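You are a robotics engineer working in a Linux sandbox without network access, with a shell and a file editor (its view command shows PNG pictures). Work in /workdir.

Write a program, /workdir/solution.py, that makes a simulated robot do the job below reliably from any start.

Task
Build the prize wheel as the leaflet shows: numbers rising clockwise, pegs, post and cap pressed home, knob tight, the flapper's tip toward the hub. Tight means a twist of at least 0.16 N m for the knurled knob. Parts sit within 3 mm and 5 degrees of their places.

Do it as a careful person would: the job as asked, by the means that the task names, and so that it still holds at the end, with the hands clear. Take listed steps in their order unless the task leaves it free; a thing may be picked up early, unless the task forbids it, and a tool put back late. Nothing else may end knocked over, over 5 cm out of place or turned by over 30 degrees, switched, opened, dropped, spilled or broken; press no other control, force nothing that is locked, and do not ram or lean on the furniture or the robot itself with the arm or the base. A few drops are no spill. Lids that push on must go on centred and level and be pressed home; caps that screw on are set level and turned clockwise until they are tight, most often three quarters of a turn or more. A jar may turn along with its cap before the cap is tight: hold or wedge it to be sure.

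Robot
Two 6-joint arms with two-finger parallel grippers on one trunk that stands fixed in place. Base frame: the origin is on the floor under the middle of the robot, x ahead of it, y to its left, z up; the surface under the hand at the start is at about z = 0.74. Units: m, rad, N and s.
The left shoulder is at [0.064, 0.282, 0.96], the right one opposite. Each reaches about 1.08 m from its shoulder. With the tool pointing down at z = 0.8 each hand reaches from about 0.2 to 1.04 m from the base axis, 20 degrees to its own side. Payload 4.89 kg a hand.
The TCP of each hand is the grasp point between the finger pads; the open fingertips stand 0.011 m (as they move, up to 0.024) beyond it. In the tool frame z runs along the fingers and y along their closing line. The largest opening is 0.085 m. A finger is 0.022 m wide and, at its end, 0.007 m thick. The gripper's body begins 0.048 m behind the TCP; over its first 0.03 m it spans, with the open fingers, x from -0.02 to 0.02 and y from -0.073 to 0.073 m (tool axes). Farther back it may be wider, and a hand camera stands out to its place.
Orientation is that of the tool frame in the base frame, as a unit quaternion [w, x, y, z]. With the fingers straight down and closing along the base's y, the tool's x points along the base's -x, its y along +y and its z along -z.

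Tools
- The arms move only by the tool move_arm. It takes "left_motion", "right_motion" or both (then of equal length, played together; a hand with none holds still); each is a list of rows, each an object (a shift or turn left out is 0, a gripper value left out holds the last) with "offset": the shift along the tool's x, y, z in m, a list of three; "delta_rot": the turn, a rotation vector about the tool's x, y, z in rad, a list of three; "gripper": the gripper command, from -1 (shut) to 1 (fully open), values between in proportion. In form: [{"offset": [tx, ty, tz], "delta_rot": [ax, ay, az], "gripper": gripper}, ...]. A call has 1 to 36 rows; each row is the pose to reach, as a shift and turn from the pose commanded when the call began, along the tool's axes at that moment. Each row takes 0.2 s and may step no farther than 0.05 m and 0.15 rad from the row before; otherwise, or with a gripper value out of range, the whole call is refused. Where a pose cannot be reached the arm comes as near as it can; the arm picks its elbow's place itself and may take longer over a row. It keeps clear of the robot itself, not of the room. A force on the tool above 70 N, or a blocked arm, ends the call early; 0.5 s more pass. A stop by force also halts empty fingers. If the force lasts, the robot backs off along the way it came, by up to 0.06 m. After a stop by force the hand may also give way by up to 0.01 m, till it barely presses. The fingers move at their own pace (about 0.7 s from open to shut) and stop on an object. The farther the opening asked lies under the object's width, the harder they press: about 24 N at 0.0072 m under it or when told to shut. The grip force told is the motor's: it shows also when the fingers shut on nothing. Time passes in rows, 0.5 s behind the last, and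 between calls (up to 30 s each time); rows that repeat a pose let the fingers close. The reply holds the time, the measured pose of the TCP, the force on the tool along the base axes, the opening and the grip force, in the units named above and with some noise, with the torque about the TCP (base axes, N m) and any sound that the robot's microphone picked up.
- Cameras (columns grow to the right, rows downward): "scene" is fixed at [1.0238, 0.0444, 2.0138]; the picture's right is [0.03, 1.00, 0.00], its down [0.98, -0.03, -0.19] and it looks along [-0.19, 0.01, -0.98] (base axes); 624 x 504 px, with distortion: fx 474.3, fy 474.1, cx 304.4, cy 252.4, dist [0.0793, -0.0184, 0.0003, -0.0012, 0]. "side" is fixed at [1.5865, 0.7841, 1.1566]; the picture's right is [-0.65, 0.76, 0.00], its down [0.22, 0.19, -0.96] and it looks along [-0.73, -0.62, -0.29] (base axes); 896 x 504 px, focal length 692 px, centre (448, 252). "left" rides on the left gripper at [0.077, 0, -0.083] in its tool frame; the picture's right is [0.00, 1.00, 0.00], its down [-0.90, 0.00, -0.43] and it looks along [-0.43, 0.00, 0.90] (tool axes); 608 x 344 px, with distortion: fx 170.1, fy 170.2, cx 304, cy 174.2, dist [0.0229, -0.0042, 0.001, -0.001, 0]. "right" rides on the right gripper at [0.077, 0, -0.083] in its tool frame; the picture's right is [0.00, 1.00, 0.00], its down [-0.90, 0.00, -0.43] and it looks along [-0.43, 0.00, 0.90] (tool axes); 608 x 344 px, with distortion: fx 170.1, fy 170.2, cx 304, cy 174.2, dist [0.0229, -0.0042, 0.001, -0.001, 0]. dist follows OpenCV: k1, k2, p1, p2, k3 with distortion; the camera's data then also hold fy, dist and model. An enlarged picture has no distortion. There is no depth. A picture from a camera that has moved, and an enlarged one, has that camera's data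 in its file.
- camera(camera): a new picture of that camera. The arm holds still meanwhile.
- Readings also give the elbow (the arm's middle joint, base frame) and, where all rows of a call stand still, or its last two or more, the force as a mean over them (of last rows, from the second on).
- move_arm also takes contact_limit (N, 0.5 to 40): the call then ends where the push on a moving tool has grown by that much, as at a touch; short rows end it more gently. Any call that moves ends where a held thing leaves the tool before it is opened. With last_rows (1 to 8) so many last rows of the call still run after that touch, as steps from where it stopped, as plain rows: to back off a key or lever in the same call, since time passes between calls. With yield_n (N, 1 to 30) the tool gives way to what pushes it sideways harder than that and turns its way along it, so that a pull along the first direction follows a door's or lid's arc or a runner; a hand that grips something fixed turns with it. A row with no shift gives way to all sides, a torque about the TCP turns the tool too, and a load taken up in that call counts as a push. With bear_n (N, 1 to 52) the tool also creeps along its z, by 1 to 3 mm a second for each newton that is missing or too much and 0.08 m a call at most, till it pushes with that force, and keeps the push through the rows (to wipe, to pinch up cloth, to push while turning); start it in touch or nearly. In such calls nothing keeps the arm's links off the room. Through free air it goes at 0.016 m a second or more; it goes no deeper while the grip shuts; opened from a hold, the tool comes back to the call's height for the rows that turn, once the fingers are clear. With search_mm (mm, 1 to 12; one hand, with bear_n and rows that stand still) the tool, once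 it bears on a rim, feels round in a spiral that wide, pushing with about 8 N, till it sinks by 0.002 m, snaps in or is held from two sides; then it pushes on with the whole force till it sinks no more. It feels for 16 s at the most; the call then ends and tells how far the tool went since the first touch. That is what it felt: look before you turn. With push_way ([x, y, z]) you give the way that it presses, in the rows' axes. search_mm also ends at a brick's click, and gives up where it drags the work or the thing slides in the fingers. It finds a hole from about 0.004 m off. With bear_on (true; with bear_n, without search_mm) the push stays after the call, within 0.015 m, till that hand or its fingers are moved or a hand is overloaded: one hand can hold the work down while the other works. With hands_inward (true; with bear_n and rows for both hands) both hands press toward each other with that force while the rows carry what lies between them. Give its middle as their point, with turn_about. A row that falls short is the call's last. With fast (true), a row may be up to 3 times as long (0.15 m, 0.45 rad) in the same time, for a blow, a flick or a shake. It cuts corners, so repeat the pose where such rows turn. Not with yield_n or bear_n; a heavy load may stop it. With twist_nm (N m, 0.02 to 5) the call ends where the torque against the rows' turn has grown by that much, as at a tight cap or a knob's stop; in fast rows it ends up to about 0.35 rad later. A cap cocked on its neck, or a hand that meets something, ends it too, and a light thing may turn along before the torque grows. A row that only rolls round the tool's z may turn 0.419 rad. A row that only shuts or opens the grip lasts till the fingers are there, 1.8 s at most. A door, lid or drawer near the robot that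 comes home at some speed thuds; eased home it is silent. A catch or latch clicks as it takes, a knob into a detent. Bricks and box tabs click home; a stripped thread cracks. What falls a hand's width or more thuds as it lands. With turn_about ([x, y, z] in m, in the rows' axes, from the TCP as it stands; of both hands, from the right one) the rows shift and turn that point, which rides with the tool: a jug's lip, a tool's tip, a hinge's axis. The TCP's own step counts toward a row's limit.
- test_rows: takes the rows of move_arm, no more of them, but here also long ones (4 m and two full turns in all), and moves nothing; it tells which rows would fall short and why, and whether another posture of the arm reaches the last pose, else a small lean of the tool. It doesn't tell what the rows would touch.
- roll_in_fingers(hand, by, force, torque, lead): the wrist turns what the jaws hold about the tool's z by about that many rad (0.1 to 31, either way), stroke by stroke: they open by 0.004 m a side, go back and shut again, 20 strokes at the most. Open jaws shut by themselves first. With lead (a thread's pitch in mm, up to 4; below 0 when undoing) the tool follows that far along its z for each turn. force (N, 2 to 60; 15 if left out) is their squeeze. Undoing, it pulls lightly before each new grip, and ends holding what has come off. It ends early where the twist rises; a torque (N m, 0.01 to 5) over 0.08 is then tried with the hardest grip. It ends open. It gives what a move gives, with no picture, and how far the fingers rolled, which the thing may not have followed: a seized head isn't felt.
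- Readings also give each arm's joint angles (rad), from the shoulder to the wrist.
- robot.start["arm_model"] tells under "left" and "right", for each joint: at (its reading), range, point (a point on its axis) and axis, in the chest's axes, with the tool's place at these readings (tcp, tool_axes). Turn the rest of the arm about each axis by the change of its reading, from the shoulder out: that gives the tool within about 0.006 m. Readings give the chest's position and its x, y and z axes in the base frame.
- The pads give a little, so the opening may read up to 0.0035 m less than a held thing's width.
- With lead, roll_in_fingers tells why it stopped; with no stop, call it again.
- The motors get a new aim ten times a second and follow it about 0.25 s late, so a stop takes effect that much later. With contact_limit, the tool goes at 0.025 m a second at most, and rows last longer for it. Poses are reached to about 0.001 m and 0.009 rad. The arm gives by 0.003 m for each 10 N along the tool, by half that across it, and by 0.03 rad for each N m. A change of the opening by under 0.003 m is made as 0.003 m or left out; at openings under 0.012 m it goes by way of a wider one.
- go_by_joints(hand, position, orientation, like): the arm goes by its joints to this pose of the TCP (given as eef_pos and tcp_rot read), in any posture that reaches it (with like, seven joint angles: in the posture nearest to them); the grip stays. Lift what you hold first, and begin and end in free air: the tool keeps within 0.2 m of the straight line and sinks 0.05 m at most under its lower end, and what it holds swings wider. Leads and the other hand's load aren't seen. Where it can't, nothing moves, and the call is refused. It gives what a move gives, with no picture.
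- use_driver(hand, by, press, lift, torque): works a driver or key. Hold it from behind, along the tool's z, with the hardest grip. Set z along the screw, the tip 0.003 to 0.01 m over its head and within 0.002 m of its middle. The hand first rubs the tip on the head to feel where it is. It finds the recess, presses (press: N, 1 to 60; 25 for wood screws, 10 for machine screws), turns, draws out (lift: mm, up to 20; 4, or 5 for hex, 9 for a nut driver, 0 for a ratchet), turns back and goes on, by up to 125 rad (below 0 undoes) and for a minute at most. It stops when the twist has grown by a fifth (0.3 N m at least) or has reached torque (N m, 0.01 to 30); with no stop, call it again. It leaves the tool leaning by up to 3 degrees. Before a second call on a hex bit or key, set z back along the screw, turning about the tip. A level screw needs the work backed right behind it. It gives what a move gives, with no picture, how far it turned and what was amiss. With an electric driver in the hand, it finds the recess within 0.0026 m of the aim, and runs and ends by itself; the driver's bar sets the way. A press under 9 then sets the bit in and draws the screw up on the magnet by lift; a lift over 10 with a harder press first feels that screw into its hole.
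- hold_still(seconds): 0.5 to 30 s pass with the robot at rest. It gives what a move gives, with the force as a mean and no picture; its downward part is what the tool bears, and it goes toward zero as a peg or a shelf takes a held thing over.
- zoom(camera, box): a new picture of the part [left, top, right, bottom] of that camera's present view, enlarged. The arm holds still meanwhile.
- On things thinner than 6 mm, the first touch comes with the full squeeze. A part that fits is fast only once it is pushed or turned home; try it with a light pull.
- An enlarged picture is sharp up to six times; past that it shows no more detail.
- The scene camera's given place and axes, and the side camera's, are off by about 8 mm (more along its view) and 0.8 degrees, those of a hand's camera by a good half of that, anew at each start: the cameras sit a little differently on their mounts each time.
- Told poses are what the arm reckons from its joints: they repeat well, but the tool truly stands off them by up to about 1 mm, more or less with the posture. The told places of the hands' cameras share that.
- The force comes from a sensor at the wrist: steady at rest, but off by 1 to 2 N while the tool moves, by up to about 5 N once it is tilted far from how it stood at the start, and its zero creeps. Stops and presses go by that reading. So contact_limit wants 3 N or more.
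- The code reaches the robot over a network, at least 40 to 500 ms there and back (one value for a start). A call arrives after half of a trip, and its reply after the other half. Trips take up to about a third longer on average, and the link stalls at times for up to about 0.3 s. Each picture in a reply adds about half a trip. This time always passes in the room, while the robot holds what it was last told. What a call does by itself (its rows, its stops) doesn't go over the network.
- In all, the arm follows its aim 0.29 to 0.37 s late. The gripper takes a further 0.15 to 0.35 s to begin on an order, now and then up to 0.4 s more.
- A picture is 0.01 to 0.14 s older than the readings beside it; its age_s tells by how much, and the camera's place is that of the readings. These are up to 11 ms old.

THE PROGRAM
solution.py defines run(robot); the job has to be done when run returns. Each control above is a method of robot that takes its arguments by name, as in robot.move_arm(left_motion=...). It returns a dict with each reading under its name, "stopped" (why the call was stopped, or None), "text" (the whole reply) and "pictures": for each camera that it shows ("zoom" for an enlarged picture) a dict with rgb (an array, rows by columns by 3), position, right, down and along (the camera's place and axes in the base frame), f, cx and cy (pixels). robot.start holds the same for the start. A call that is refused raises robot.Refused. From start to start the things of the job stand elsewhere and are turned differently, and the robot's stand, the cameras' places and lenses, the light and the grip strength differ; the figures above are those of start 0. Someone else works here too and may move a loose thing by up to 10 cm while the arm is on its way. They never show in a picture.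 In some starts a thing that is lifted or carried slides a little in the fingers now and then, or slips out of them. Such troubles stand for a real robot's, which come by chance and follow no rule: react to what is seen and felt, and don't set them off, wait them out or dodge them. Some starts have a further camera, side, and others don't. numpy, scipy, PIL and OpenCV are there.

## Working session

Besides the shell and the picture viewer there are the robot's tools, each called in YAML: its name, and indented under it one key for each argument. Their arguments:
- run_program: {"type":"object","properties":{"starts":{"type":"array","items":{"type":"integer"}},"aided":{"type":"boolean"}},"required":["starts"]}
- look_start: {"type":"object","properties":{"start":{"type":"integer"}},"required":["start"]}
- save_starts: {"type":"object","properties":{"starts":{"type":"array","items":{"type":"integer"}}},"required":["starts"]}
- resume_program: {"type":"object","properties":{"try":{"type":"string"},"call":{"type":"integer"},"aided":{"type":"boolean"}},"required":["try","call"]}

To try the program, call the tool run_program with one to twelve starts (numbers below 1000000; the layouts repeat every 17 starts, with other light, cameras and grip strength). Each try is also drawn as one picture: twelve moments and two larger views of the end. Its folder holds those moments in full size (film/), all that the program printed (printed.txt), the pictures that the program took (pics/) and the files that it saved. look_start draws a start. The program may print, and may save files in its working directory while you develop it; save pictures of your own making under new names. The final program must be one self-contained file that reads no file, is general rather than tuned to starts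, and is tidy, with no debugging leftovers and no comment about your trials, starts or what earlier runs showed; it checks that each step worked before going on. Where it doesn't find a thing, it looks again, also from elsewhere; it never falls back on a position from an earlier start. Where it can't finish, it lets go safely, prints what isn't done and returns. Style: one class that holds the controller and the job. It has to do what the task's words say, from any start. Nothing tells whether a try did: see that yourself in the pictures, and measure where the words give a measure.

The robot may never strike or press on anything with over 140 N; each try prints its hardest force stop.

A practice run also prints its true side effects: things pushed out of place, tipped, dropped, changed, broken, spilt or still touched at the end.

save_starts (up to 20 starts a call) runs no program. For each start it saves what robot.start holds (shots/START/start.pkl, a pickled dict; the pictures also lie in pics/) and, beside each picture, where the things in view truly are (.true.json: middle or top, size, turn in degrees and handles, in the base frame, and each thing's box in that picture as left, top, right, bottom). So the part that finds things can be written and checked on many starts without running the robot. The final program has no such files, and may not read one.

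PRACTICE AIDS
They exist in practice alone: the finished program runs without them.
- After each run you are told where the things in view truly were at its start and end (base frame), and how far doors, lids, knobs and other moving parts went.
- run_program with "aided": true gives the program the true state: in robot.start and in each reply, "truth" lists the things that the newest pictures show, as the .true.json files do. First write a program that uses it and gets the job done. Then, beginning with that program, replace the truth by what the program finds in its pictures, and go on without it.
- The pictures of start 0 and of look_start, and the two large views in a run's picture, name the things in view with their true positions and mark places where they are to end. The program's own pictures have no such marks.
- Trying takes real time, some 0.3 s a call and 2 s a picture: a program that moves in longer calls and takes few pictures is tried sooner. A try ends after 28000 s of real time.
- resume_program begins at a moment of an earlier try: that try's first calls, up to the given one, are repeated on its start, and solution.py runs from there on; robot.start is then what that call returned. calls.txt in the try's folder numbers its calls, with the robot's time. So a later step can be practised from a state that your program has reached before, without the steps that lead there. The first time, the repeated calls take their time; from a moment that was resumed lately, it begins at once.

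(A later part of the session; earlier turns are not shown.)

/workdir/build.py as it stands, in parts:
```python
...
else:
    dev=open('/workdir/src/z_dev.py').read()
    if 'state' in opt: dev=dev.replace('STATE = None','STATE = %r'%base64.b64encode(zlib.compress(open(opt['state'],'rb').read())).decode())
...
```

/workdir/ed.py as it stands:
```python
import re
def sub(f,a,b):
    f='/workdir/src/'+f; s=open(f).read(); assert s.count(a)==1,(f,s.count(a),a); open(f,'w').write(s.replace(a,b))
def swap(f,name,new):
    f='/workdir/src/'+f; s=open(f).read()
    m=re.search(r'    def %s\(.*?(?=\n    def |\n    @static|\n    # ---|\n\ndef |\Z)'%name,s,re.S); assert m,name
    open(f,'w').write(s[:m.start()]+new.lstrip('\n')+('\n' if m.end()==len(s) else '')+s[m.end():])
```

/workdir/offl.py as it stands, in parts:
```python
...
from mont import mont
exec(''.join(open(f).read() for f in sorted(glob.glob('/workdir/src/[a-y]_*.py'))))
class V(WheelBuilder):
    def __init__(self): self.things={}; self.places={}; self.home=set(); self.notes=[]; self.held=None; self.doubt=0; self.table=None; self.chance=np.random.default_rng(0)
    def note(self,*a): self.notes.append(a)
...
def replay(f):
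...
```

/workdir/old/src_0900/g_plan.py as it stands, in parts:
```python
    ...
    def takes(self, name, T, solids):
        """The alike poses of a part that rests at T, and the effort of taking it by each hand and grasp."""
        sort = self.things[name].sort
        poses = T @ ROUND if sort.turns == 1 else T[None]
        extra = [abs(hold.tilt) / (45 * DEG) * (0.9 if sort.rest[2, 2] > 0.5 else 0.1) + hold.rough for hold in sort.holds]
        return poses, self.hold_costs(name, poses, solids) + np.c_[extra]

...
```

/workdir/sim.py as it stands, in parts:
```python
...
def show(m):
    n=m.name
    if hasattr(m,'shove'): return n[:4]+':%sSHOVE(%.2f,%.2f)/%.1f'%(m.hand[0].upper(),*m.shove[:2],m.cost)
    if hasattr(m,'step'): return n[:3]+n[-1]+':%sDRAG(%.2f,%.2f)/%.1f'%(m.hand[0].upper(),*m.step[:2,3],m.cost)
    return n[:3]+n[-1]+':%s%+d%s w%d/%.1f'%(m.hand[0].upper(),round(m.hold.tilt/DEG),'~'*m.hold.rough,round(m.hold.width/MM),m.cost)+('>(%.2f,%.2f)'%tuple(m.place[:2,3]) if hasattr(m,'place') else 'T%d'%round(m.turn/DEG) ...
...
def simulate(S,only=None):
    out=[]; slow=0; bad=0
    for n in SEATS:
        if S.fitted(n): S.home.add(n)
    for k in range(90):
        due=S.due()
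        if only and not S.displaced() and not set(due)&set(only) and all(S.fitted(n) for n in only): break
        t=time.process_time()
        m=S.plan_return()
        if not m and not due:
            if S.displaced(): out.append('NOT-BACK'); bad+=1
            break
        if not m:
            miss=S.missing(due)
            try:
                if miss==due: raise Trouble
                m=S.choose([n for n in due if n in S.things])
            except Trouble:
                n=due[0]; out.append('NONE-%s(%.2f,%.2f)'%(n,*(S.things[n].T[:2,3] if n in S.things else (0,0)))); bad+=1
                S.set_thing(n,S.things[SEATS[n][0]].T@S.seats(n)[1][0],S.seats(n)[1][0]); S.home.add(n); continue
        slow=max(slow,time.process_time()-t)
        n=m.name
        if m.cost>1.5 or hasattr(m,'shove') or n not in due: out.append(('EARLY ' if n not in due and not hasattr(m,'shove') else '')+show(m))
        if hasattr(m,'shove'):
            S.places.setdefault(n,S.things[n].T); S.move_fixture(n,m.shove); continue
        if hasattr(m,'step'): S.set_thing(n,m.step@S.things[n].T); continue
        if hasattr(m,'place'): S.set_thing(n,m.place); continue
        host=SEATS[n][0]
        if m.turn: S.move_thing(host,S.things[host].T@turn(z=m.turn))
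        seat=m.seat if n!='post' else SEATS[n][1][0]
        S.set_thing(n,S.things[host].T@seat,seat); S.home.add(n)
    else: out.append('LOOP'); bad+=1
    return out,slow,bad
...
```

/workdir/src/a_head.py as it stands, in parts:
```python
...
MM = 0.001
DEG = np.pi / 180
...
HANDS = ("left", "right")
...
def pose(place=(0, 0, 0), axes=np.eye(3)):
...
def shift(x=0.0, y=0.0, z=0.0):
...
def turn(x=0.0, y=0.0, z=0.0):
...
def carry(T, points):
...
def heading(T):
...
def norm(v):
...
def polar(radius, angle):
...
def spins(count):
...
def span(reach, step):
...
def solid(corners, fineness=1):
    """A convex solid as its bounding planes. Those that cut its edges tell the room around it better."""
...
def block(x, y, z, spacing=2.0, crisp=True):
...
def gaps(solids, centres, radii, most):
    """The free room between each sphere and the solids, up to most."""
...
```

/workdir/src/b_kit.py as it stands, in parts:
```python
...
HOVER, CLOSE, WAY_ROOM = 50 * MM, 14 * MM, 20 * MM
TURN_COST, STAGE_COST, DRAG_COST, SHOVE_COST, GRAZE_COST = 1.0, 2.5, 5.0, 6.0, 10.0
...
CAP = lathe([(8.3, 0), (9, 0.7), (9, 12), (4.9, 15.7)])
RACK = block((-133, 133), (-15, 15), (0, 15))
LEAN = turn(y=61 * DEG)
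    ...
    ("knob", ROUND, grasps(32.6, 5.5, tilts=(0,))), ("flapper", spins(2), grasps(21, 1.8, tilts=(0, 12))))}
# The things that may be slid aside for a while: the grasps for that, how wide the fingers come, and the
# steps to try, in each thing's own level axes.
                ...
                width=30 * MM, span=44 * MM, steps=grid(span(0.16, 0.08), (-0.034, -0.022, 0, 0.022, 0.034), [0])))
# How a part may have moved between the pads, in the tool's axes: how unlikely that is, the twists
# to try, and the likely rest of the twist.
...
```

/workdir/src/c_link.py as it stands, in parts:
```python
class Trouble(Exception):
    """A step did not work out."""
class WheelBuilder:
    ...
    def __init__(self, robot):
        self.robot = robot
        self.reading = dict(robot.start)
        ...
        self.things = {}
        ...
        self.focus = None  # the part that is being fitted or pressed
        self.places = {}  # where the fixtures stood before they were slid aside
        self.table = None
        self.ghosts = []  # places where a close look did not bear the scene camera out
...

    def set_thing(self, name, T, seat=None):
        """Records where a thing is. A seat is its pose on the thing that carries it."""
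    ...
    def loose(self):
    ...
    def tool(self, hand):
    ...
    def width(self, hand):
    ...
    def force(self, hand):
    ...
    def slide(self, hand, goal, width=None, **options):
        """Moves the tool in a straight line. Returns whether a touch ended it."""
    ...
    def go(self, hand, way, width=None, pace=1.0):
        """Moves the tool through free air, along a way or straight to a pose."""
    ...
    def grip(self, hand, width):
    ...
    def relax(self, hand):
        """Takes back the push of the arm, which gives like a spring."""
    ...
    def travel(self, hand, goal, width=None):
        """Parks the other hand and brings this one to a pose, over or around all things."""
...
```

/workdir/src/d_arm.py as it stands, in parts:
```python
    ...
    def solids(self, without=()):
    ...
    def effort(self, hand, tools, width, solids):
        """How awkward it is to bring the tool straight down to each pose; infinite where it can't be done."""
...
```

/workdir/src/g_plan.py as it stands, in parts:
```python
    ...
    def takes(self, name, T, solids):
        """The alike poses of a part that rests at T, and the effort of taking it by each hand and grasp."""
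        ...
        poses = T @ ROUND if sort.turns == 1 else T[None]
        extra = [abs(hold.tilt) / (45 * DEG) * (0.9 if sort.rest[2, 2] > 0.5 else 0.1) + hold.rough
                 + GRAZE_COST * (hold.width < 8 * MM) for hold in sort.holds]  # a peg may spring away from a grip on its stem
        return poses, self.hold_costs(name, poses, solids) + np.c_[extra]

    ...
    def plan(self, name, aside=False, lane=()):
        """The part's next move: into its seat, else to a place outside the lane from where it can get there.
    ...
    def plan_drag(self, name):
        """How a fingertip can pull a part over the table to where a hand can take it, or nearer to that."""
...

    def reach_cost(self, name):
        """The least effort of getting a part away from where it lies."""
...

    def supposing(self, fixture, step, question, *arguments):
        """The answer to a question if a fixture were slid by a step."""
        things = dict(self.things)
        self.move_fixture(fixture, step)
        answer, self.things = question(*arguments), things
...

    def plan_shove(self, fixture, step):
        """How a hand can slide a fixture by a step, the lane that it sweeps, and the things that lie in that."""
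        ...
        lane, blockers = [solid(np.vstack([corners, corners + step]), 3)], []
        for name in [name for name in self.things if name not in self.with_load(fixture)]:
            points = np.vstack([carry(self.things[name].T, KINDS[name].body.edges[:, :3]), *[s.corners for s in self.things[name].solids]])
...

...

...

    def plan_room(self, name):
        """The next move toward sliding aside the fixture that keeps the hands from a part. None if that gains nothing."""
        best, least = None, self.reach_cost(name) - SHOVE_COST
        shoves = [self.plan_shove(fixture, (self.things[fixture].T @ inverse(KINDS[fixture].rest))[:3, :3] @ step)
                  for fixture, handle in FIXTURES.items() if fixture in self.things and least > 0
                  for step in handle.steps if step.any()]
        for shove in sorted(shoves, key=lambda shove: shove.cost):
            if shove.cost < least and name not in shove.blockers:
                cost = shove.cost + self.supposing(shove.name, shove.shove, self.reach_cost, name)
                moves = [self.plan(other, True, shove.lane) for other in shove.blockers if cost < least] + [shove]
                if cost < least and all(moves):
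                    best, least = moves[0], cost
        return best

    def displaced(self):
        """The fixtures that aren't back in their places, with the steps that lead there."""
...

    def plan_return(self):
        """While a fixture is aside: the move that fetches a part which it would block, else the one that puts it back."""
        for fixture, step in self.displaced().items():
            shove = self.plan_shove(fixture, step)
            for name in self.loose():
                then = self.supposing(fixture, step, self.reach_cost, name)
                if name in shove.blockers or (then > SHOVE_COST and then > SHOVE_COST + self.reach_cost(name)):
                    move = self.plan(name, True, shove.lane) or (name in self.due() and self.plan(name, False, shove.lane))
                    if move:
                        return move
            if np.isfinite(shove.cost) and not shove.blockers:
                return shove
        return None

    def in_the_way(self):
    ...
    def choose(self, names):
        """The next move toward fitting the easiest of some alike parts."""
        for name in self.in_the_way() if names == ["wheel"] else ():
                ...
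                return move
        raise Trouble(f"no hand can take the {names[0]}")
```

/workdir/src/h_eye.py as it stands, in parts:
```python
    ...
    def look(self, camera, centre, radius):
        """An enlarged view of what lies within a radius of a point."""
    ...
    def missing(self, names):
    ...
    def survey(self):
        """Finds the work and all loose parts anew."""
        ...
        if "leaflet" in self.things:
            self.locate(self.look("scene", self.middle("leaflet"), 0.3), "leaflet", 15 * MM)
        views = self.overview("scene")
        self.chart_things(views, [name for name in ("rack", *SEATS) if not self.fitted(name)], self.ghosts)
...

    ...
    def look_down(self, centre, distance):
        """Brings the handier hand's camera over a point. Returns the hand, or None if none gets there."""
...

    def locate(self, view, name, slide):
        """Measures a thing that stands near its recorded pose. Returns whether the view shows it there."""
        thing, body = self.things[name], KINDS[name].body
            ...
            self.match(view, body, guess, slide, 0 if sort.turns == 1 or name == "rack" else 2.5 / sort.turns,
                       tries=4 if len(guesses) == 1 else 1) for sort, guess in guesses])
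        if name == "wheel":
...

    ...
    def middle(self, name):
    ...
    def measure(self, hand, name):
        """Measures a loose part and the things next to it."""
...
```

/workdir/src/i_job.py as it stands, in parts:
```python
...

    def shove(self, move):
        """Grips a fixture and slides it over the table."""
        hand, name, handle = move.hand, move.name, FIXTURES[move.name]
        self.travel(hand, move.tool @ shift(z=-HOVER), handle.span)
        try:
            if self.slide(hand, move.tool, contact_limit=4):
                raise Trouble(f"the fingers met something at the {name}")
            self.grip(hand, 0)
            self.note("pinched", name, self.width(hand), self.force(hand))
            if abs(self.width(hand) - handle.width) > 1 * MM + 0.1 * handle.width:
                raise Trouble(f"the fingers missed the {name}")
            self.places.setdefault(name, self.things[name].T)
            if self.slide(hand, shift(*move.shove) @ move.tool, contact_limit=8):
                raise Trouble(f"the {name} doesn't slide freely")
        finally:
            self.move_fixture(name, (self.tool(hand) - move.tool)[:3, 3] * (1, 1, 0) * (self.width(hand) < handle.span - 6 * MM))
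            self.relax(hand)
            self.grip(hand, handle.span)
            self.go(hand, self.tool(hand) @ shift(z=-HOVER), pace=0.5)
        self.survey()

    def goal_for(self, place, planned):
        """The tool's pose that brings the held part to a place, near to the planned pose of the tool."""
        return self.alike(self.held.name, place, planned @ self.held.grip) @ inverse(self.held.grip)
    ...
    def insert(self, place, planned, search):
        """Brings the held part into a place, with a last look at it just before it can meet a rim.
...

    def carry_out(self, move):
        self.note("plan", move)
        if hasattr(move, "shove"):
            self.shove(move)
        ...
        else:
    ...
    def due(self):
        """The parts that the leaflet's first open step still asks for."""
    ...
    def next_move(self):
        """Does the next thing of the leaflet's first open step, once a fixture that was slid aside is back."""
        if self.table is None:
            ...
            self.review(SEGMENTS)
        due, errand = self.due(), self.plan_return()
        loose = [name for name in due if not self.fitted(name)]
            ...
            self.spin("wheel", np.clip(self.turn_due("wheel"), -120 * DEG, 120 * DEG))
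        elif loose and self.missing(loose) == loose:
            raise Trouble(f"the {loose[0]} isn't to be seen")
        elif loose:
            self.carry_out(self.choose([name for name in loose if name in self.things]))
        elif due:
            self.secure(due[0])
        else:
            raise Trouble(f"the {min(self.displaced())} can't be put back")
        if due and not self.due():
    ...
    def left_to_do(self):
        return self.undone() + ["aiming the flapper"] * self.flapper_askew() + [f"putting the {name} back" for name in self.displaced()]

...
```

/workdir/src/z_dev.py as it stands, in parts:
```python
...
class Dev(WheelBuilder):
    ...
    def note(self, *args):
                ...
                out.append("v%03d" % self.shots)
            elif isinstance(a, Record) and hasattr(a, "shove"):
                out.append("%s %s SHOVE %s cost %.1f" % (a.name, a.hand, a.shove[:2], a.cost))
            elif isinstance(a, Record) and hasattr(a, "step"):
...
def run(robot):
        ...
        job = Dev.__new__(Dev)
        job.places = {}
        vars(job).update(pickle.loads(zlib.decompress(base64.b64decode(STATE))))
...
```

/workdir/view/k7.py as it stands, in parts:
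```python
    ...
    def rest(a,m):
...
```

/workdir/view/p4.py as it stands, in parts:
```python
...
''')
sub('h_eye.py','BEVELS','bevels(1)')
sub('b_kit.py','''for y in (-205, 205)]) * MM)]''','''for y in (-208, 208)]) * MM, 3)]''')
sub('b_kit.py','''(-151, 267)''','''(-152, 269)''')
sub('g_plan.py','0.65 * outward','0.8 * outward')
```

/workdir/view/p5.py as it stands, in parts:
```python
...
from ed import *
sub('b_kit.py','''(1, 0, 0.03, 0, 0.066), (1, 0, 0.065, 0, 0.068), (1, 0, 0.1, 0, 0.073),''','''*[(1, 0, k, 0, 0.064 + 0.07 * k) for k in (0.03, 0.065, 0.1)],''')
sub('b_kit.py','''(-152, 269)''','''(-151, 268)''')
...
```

```bash
cd /workdir && cat > /tmp/e3.py <<'EOF'
import sys,re; sys.path.insert(0,'/workdir')
from ed import *
def cut(f,name):
    swap(f,name,'@@CUT@@'); p='/workdir/src/'+f; s=open(p).read(); open(p,'w').write(s.replace('@@CUT@@\n',''))
sub('b_kit.py','RACK = block((-133, 133), (-15, 15), (0, 15))','RACK = block((-133, 133), (-14, 14), (0, 16))')
s=open('/workdir/src/b_kit.py').read()
a=s.index('# The things that may be slid aside'); b=s.index('# How a part may have moved')
open('/workdir/src/b_kit.py','w').write(s[:a]+'''# The pinch on its top edge by which the leaflet is slid aside for a while, if it keeps the arms from a part.
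PINCH = Record(tools=shift(-306 * MM, 0, -1.5 * MM) @ turn(y=90 * DEG) @ turn(z=90 * DEG) @ spins(2), width=3 * MM, span=40 * MM)
'''+s[b:])
sub('c_link.py','''        self.places = {}  # where the fixtures stood before they were slid aside
''','''        self.leaflet_place = None  # where it stood before it was slid aside
''')
cut('c_link.py','move_fixture'); cut('c_link.py','with_load')
sub('g_plan.py','''(0.9 if sort.rest[2, 2] > 0.5 else 0.1) + hold.rough
                 + GRAZE_COST * (hold.width < 8 * MM) for hold in sort.holds]  # a peg may spring away from a grip on its stem''',
'''(0.9 if sort.rest[2, 2] > 0.5 else 0.1) + hold.rough for hold in sort.holds]''')
swap('g_plan.py','reach_cost','''    def reach_cost(self, name, step=(0, 0, 0)):
        """The least effort of getting a part away from where it lies, once the leaflet is slid by a step."""
        leaflet = self.things["leaflet"].T
        self.set_thing("leaflet", shift(*step) @ leaflet)
        cost = self.takes(name, self.things[name].T, self.solids([name]))[1].min(initial=np.inf)
        if cost > DRAG_COST:
            cost = min(cost, self.plan_drag(name).cost)
        self.set_thing("leaflet", leaflet)
        return cost
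''')
cut('g_plan.py','supposing')
swap('g_plan.py','plan_shove','''    def plan_shove(self, step):
        """How a hand can slide the leaflet by a step, the lane that it sweeps, and the things that lie in that."""
        leaflet = self.things["leaflet"]
        corners = carry(leaflet.T, leaflet.sort.corners)
        lane, blockers = [solid(np.vstack([corners, corners + step]), 3)], []
        for name, thing in self.things.items():
            points = np.vstack([carry(thing.T, thing.sort.body.edges[:, :3]), *[s.corners for s in thing.solids]])
            now, then = (gaps(solids, points, np.zeros(len(points)), 6 * MM).min() for solids in (leaflet.solids, lane))
            if name != "leaflet" and then < now - 1 * MM:
                blockers.append(name)
        costs = np.max([[self.effort(hand, shift(*share * step) @ leaflet.T @ PINCH.tools, PINCH.span, self.solids(["leaflet"]))
                         for hand in HANDS] for share in (0, 0.5, 1)], 0)
        k, g = np.unravel_index(costs.argmin(), costs.shape)
        across = corners[:, 1] + step[1]
        able = set(blockers) <= set(self.loose()) and self.table[0, 1] < across.min() and across.max() < self.table[1, 1]
        return Record(name="leaflet", hand=HANDS[k], tool=leaflet.T @ PINCH.tools[g], step=step, lane=lane, blockers=blockers,
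                      cost=costs[k, g] + 4 * norm(step) + STAGE_COST * len(blockers) if able else np.inf)
''')
swap('g_plan.py','plan_room','''    def plan_room(self, name):
        """The next move toward sliding the leaflet out of a part's way. None if that gains nothing."""
        best, least = None, self.reach_cost(name) - SHOVE_COST if "leaflet" in self.things else 0
        shoves = [self.plan_shove(length * self.things["leaflet"].T[:3, 1]) for length in span(0.32, 0.04) if length and least > 0]
        for shove in sorted(shoves, key=lambda shove: shove.cost):
            if shove.cost < least and name not in shove.blockers:
                cost = shove.cost + self.reach_cost(name, shove.step)
                moves = [self.plan(other, True, shove.lane) for other in shove.blockers if cost < least] + [shove]
                if cost < least and all(moves):
                    best, least = moves[0], cost
        return best
''')
swap('g_plan.py','displaced','''    def leaflet_aside(self):
        return self.leaflet_place is not None and bool(norm((self.leaflet_place - self.things["leaflet"].T)[:2, 3]) > 12 * MM)
''')
swap('g_plan.py','plan_return','''    def plan_return(self):
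        """The move that fetches a part which the leaflet would block in its place, else the one that puts it back."""
        shove = self.plan_shove((self.leaflet_place - self.things["leaflet"].T)[:3, 3] * (1, 1, 0))
        for name in self.loose():
            then = self.reach_cost(name, shove.step)
            if name in shove.blockers or (then > SHOVE_COST and then > SHOVE_COST + self.reach_cost(name)):
                move = self.plan(name, True, shove.lane) or (name in self.due() and self.plan(name, False, shove.lane))
                if move:
                    return move
        return shove if np.isfinite(shove.cost) and not shove.blockers else None
''')
swap('i_job.py','shove','''    def shove(self, move):
        """Pinches the leaflet's top edge and slides it over the table."""
        hand, before = move.hand, self.things["leaflet"].T
        self.travel(hand, move.tool @ shift(z=-HOVER), PINCH.span)
        try:
            if self.slide(hand, move.tool, contact_limit=4):
                raise Trouble("the fingers met something at the leaflet")
            self.grip(hand, 0)
            self.note("pinched", self.width(hand), self.force(hand))
            if abs(self.width(hand) - PINCH.width) > 1.3 * MM:
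                raise Trouble("the fingers missed the leaflet")
            if self.leaflet_place is None:
                self.leaflet_place = before
            if self.slide(hand, shift(*move.step) @ move.tool, contact_limit=8):
                raise Trouble("the leaflet doesn't slide freely")
        finally:
            if self.width(hand) < PINCH.span / 2:
                self.set_thing("leaflet", shift(*(self.tool(hand) - move.tool)[:2, 3]) @ before)
            self.relax(hand)
            self.grip(hand, PINCH.span)
            self.go(hand, self.tool(hand) @ shift(z=-HOVER), pace=0.5)
        self.survey()
''')
sub('i_job.py','''        if hasattr(move, "shove"):''','''        if move.name == "leaflet":''')
sub('i_job.py','''due, errand = self.due(), self.plan_return()''','''due, errand = self.due(), self.leaflet_aside() and self.plan_return()''')
sub('i_job.py','''once a fixture that was slid aside is back."""''','''but first sees that the leaflet gets back."""''')
sub('i_job.py','''raise Trouble(f"the {min(self.displaced())} can't be put back")''','''raise Trouble("the leaflet can't be put back")''')
sub('i_job.py','''[f"putting the {name} back" for name in self.displaced()]''','''["putting the leaflet back"] * self.leaflet_aside()''')
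sub('h_eye.py','''            self.locate(self.look("scene", self.middle("leaflet"), 0.3), "leaflet", 15 * MM)
''','''            view = self.look("scene", self.middle("leaflet"), 0.3)
            if not self.locate(view, "leaflet", 15 * MM):
                self.locate(view, "leaflet", 0.11)
''')
sub('z_dev.py','''hasattr(a, "shove"):''','''hasattr(a, "lane"):''')
sub('z_dev.py','a.shove[:2]','a.step[:2]')
sub('z_dev.py','job.places = {}','job.leaflet_place = None')
EOF
python3 /tmp/e3.py && sed -i 's/self.places={}/self.leaflet_place=None/' offl.py && sed -i "s/hasattr(m,'shove')/hasattr(m,'lane')/g; s/m.shove\[:2\]/m.step[:2]/; s/S.displaced()/S.leaflet_aside()/g; s/m=S.plan_return()/m=S.leaflet_aside() and S.plan_return()/; s/S.places.setdefault(n,S.things\[n\].T); S.move_fixture(n,m.shove); continue/S.leaflet_place=S.things[n].T if S.leaflet_place is None else S.leaflet_place; S.set_thing(n,shift(*m.step)@S.things[n].T); continue/" sim.py && sed -n 25,50p src/c_link.py && python3 sim.py 9 7 runs/043_start213/state0086.pkl runs/043_start213/state0475.pkl runs/043_start211/state0094.pkl
cat > view/t_leaf.py <<'EOF'
import sys; sys.path.insert(0,'/workdir')
from offl import *
fs=sorted(glob.glob('runs/04*/v*locate_leaflet.pkl')); fs=fs[::max(len(fs)//12,1)]
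rng=np.random.default_rng(0)
for f in fs:
    out=[]
    for k in range(4):
        S,v,name,T=replay(f)
        S.set_thing(name,shift(*polar(rng.uniform(0.02,0.1),rng.uniform(0,7)))@T)
        a=S.locate(v,name,15*MM); s1=S.notes[-1][2]
        if not a: S.locate(v,name,0.11)
        out.append('%.2f %.2f %5.1f |'%(s1,S.notes[-1][2],norm((S.things[name].T-T)[:3,3])/MM))
    print(f[5:22],*out)
EOF
python3 view/t_leaf.py
```

```text
    def set_thing(self, name, T, seat=None):
        """Records where a thing is. A seat is its pose on the thing that carries it."""
        skirt = SKIRT if name == "wheel" and seat is not None else []
        sort = self.sort_at(name, T)
        self.things[name] = Record(T=T, seat=seat, sort=sort, solids=placed(sort.body.solids + skirt, T))
        for other, thing in self.things.items():
            if thing.seat is not None and SEATS[other][0] == name:
                self.set_thing(other, T @ thing.seat, thing.seat)

    def move_thing(self, name, T):
        seat = self.things[name].seat
        self.set_thing(name, T, seat if seat is None else inverse(self.things[SEATS[name][0]].T) @ T)

    def loose(self):
        return [name for name in SEATS if name in self.things and not self.fitted(name)]

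    def forget(self, name):
        self.things.pop(name, None)
        self.home.discard(name)

    def fitted(self, name):
        return name in self.things and self.things[name].seat is not None

    @staticmethod
    def sort_at(name, T):
9 6s slowest 1.8 EARLY peg3:R-40~ w6/4.3>(0.72,-0.47) seg4:L-35 w53/1.9T-120 seg5:L-24 w53/1.6T-30 peg5:R+35 w10/1.8T-30 peg1:R+0 w36/2.8>(0.56,-0.46) peg4:R+15~ w10/4.8>(0.56,0.18)
7 6s slowest 1.6 EARLY peg3:L-40~ w6/3.7>(0.65,0.19) EARLY peg6:R+0 w36/2.5>(0.63,0.14) seg2:LDRAG(-0.14,-0.02)/6.1 seg6:LDRAG(-0.14,0.03)/6.3 peg5:L+35 w10/1.5T60
runs/043_start213/state0086.pkl 6s slowest 1.5 leaf:RSHOVE(-0.00,0.16)/0.9 EARLY peg2:R+45 w10/3.7>(0.77,-0.38) leaf:RSHOVE(0.00,-0.16)/0.8 seg4:L-24 w53/2.2T-120 seg5:L+24 w53/1.5 peg6:R+45 w10/1.9T60 peg3:R+0 w10/3.0>(0.75,-0.32) peg5:R+20 w10/3.2>(0.55,0.17)
runs/043_start213/state0475.pkl 1s slowest 0.7 leaf:LSHOVE(-0.00,0.20)/1.1 peg2:R+45 w10/5.0>(0.72,-0.43) leaf:RSHOVE(0.00,-0.20)/2.7 peg2:R+25 w10/2.1T-60 flar:R+0 w21/1.7
runs/043_start211/state0094.pkl 9s slowest 3.3 seg2:LDRAG(-0.13,-0.05)/6.3 seg3:L+0 w53/1.5T120 seg5:L+0 w53/1.6T120 seg6:LDRAG(-0.14,0.03)/6.7 seg6:L+0 w53/1.7T150 EARLY capp:R+0 w18/2.5>(0.64,-0.52) NONE-peg 4(0.64,-0.09)
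040_start173/v073 0.36 1.00   0.1 | 1.00 1.00   0.1 | 0.34 1.00   0.2 | 0.43 1.00   0.2 |
042_start181/v009 0.42 0.93   1.3 | 0.41 0.96   0.6 | 0.42 0.93   1.4 | 0.44 0.97   0.7 |
042_start184/v097 0.20 0.77   0.1 | 0.58 0.58  43.2 | 0.77 0.77   0.1 | 0.48 0.57  43.1 |
042_start186/v007 0.40 0.98   0.2 | 0.34 0.98   0.1 | 0.74 0.74  87.5 | 0.40 0.98   0.2 |
042_start188/v070 0.69 0.69  14.4 | 0.44 0.89   1.9 | 0.46 0.89   2.0 | 0.40 0.89   1.9 |
042_start193/v106 0.51 0.98   0.2 | 0.54 0.98   0.1 | 0.64 0.64  33.6 | 0.65 0.65  23.1 |
043_start206/v013 0.65 0.65  39.9 | 0.69 0.69  87.1 | 0.40 0.75  12.0 | 0.47 0.53  46.9 |
043_start207/v117 0.51 0.97   0.1 | 0.47 0.97   0.1 | 0.67 0.67  37.1 | 0.81 0.81   6.8 |
043_start211/v049 0.68 0.68  33.5 | 0.56 0.56  40.4 | 0.37 0.70  36.1 | 0.44 1.00   0.1 |
043_start211/v092 0.46 1.00   0.1 | 0.66 0.66  78.6 | 0.36 1.00   0.0 | 0.66 0.66  76.7 |
043_start213/v082 0.78 0.78  89.9 | 0.40 1.00   0.1 | 0.34 1.00   0.2 | 0.40 1.00   0.2 |
043_start213/v089 0.77 0.77  11.0 | 0.33 1.00   0.0 | 0.88 0.88   0.9 | 0.32 1.00   0.2 |
043_start219/v111 0.56 0.56  41.6 | 0.33 0.74   0.1 | 0.49 0.74   0.2 | 0.40 0.74   0.1 |
046_start211/v013 0.56 0.56  52.5 | 0.50 0.99   0.2 | 0.78 0.78   7.2 | 0.43 1.00   0.2 |
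```

```bash
cd /workdir && cat > /tmp/e4.py <<'EOF'
import sys,re; sys.path.insert(0,'/workdir')
from ed import *
sub('h_eye.py','''            view = self.look("scene", self.middle("leaflet"), 0.3)
            if not self.locate(view, "leaflet", 15 * MM):
                self.locate(view, "leaflet", 0.11)
''','''            self.locate(self.look("scene", self.middle("leaflet"), 0.3), "leaflet", 15 * MM, 50 * MM, 110 * MM)
''')
sub('h_eye.py','''    def locate(self, view, name, slide):
        """Measures a thing that stands near its recorded pose.''','''    def locate(self, view, name, *slides):
        """Measures a thing that stands near its recorded pose.''')
sub('h_eye.py','''tries=4 if len(guesses) == 1 else 1) for sort, guess in guesses])''','''tries=4 if len(guesses) == 1 else 1) for sort, guess in guesses for slide in slides])''')
sub('g_plan.py','''        """The next move toward fitting the easiest of some alike parts."""''','''        """The next move toward fitting the easiest of some alike parts. None if no hand can get at them."""''')
sub('g_plan.py','''        raise Trouble(f"no hand can take the {names[0]}")
''','''        return None
''')
sub('i_job.py','''        elif loose and self.missing(loose) == loose:
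            raise Trouble(f"the {loose[0]} isn't to be seen")
        elif loose:
            self.carry_out(self.choose([name for name in loose if name in self.things]))
''','''        elif loose:
            self.carry_out(self.decide(loose))
''')
sub('i_job.py','''    def carry_out(self, move):''','''    def decide(self, names):
        """The next move for one of some alike parts. Those that seem out of reach get a closer look."""
        seen = [name for name in names if name in self.things]
        if not seen:
            raise Trouble(f"the {names[0]} isn't to be seen")
        move = self.choose(seen)
        for name in seen:
            hand = not move and self.look_down(self.middle(name), 0.12)
            if hand:
                self.measure(hand, name)
                move = self.choose(seen)
        if not move:
            raise Trouble(f"no hand can take the {seen[0]}")
        return move

    def carry_out(self, move):''')
EOF
python3 /tmp/e4.py; sed -i 's/a=S.locate(v,name,15\*MM);/a=S.locate(v,name,15*MM,50*MM,110*MM);/' view/t_leaf.py; sed -i "s/                m=S.choose(\[n for n in due if n in S.things\])/&\n                if not m: raise Trouble/" sim.py; python3 view/t_leaf.py
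cat > view/t_p6.py <<'EOF'
import sys; sys.path.insert(0,'/workdir')
from offl import *
for f in sorted(glob.glob('runs/046_start211/v*locate_peg6.pkl'))+sorted(glob.glob('runs/043_start211/v*locate_peg4.pkl')):
    S,v,name,T=replay(f)
    S.locate(v,name,14*MM); a=S.things[name].T; s=S.notes[-1][2]
    S.locate(v,'rack',7*MM); r=S.things['rack'].T; sr=S.notes[-1][2]
    S.locate(v,name,14*MM); b=S.things[name].T
    print(f[5:22],'%.2f'%s,a[:2,3]*1000,round(heading(a)/DEG),'rack %.2f'%sr,r[:2,3]*1000,round(heading(r)/DEG,1),'%.2f'%S.notes[-1][2],b[:2,3]*1000,round(heading(b)/DEG),'cost %.1f'%S.reach_cost(name))
EOF
python3 view/t_p6.py
```

```text
040_start173/v073 1.00 1.00   0.1 | 1.00 1.00   0.1 | 1.00 1.00   0.2 | 1.00 1.00   0.2 |
042_start181/v009 0.93 0.93   1.3 | 0.96 0.96   0.6 | 0.93 0.93   1.4 | 0.97 0.97   0.7 |
042_start184/v097 0.77 0.77   0.1 | 0.77 0.77   0.1 | 0.77 0.77   0.2 | 0.57 0.57  43.1 |
042_start186/v007 0.98 0.98   0.2 | 0.98 0.98   0.1 | 0.98 0.98   0.2 | 0.98 0.98   0.2 |
042_start188/v070 0.98 0.98   0.1 | 0.98 0.98   0.1 | 0.98 0.98   0.1 | 0.89 0.89   1.9 |
042_start193/v106 0.98 0.98   0.0 | 0.98 0.98   0.1 | 0.99 0.99   0.1 | 0.99 0.99   0.1 |
043_start206/v013 0.99 0.99   0.1 | 1.00 1.00   0.2 | 0.75 0.75  12.0 | 0.99 0.99   0.1 |
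043_start207/v117 0.97 0.97   0.1 | 0.97 0.97   0.1 | 0.97 0.97   0.0 | 0.97 0.97   0.0 |
043_start211/v049 1.00 1.00   0.1 | 1.00 1.00   0.0 | 1.00 1.00   0.1 | 1.00 1.00   0.1 |
043_start211/v092 1.00 1.00   0.0 | 1.00 1.00   0.2 | 1.00 1.00   0.1 | 1.00 1.00   0.1 |
043_start213/v082 1.00 1.00   0.1 | 1.00 1.00   0.1 | 1.00 1.00   0.2 | 1.00 1.00   0.2 |
043_start213/v089 1.00 1.00   0.1 | 1.00 1.00   0.0 | 1.00 1.00   0.1 | 1.00 1.00   0.2 |
043_start219/v111 0.74 0.74   0.1 | 0.74 0.74   0.1 | 0.74 0.74   0.2 | 0.74 0.74   0.1 |
046_start211/v013 0.99 0.99   0.1 | 0.99 0.99   0.1 | 0.99 0.99   0.0 | 1.00 1.00   0.2 |
046_start211/v014 0.64 [644.194 -85.261] 92 rack 0.56 [ 625.089 -147.604] 90.5 0.97 [643.825 -49.031] -93 cost 1.1
046_start211/v017 0.82 [639.685 -94.692] 84 rack 0.58 [ 625.055 -147.713] 90.5 0.92 [643.693 -49.035] -95 cost inf
046_start211/v021 0.79 [643.181 -85.675] 90 rack 0.59 [ 624.672 -147.85 ] 90.4 0.82 [643.369 -85.595] 94 cost inf
046_start211/v024 0.91 [643.845 -49.027] -93 rack 0.70 [ 624.925 -147.595] 90.4 0.97 [643.823 -49.027] -93 cost 1.1
046_start211/v026 0.89 [643.331 -49.195] -93 rack 0.57 [ 624.615 -147.734] 90.4 0.90 [643.011 -85.507] 90 cost 1.1
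043_start211/v010 0.65 [644.208 -85.658] 93 rack 0.59 [ 624.244 -151.502] 90.3 0.93 [643.217 -49.453] -93 cost 1.1
```

```bash
cd /workdir && cp -r src old/src_0930 && python3 build.py
```

```text
2039 lines
```

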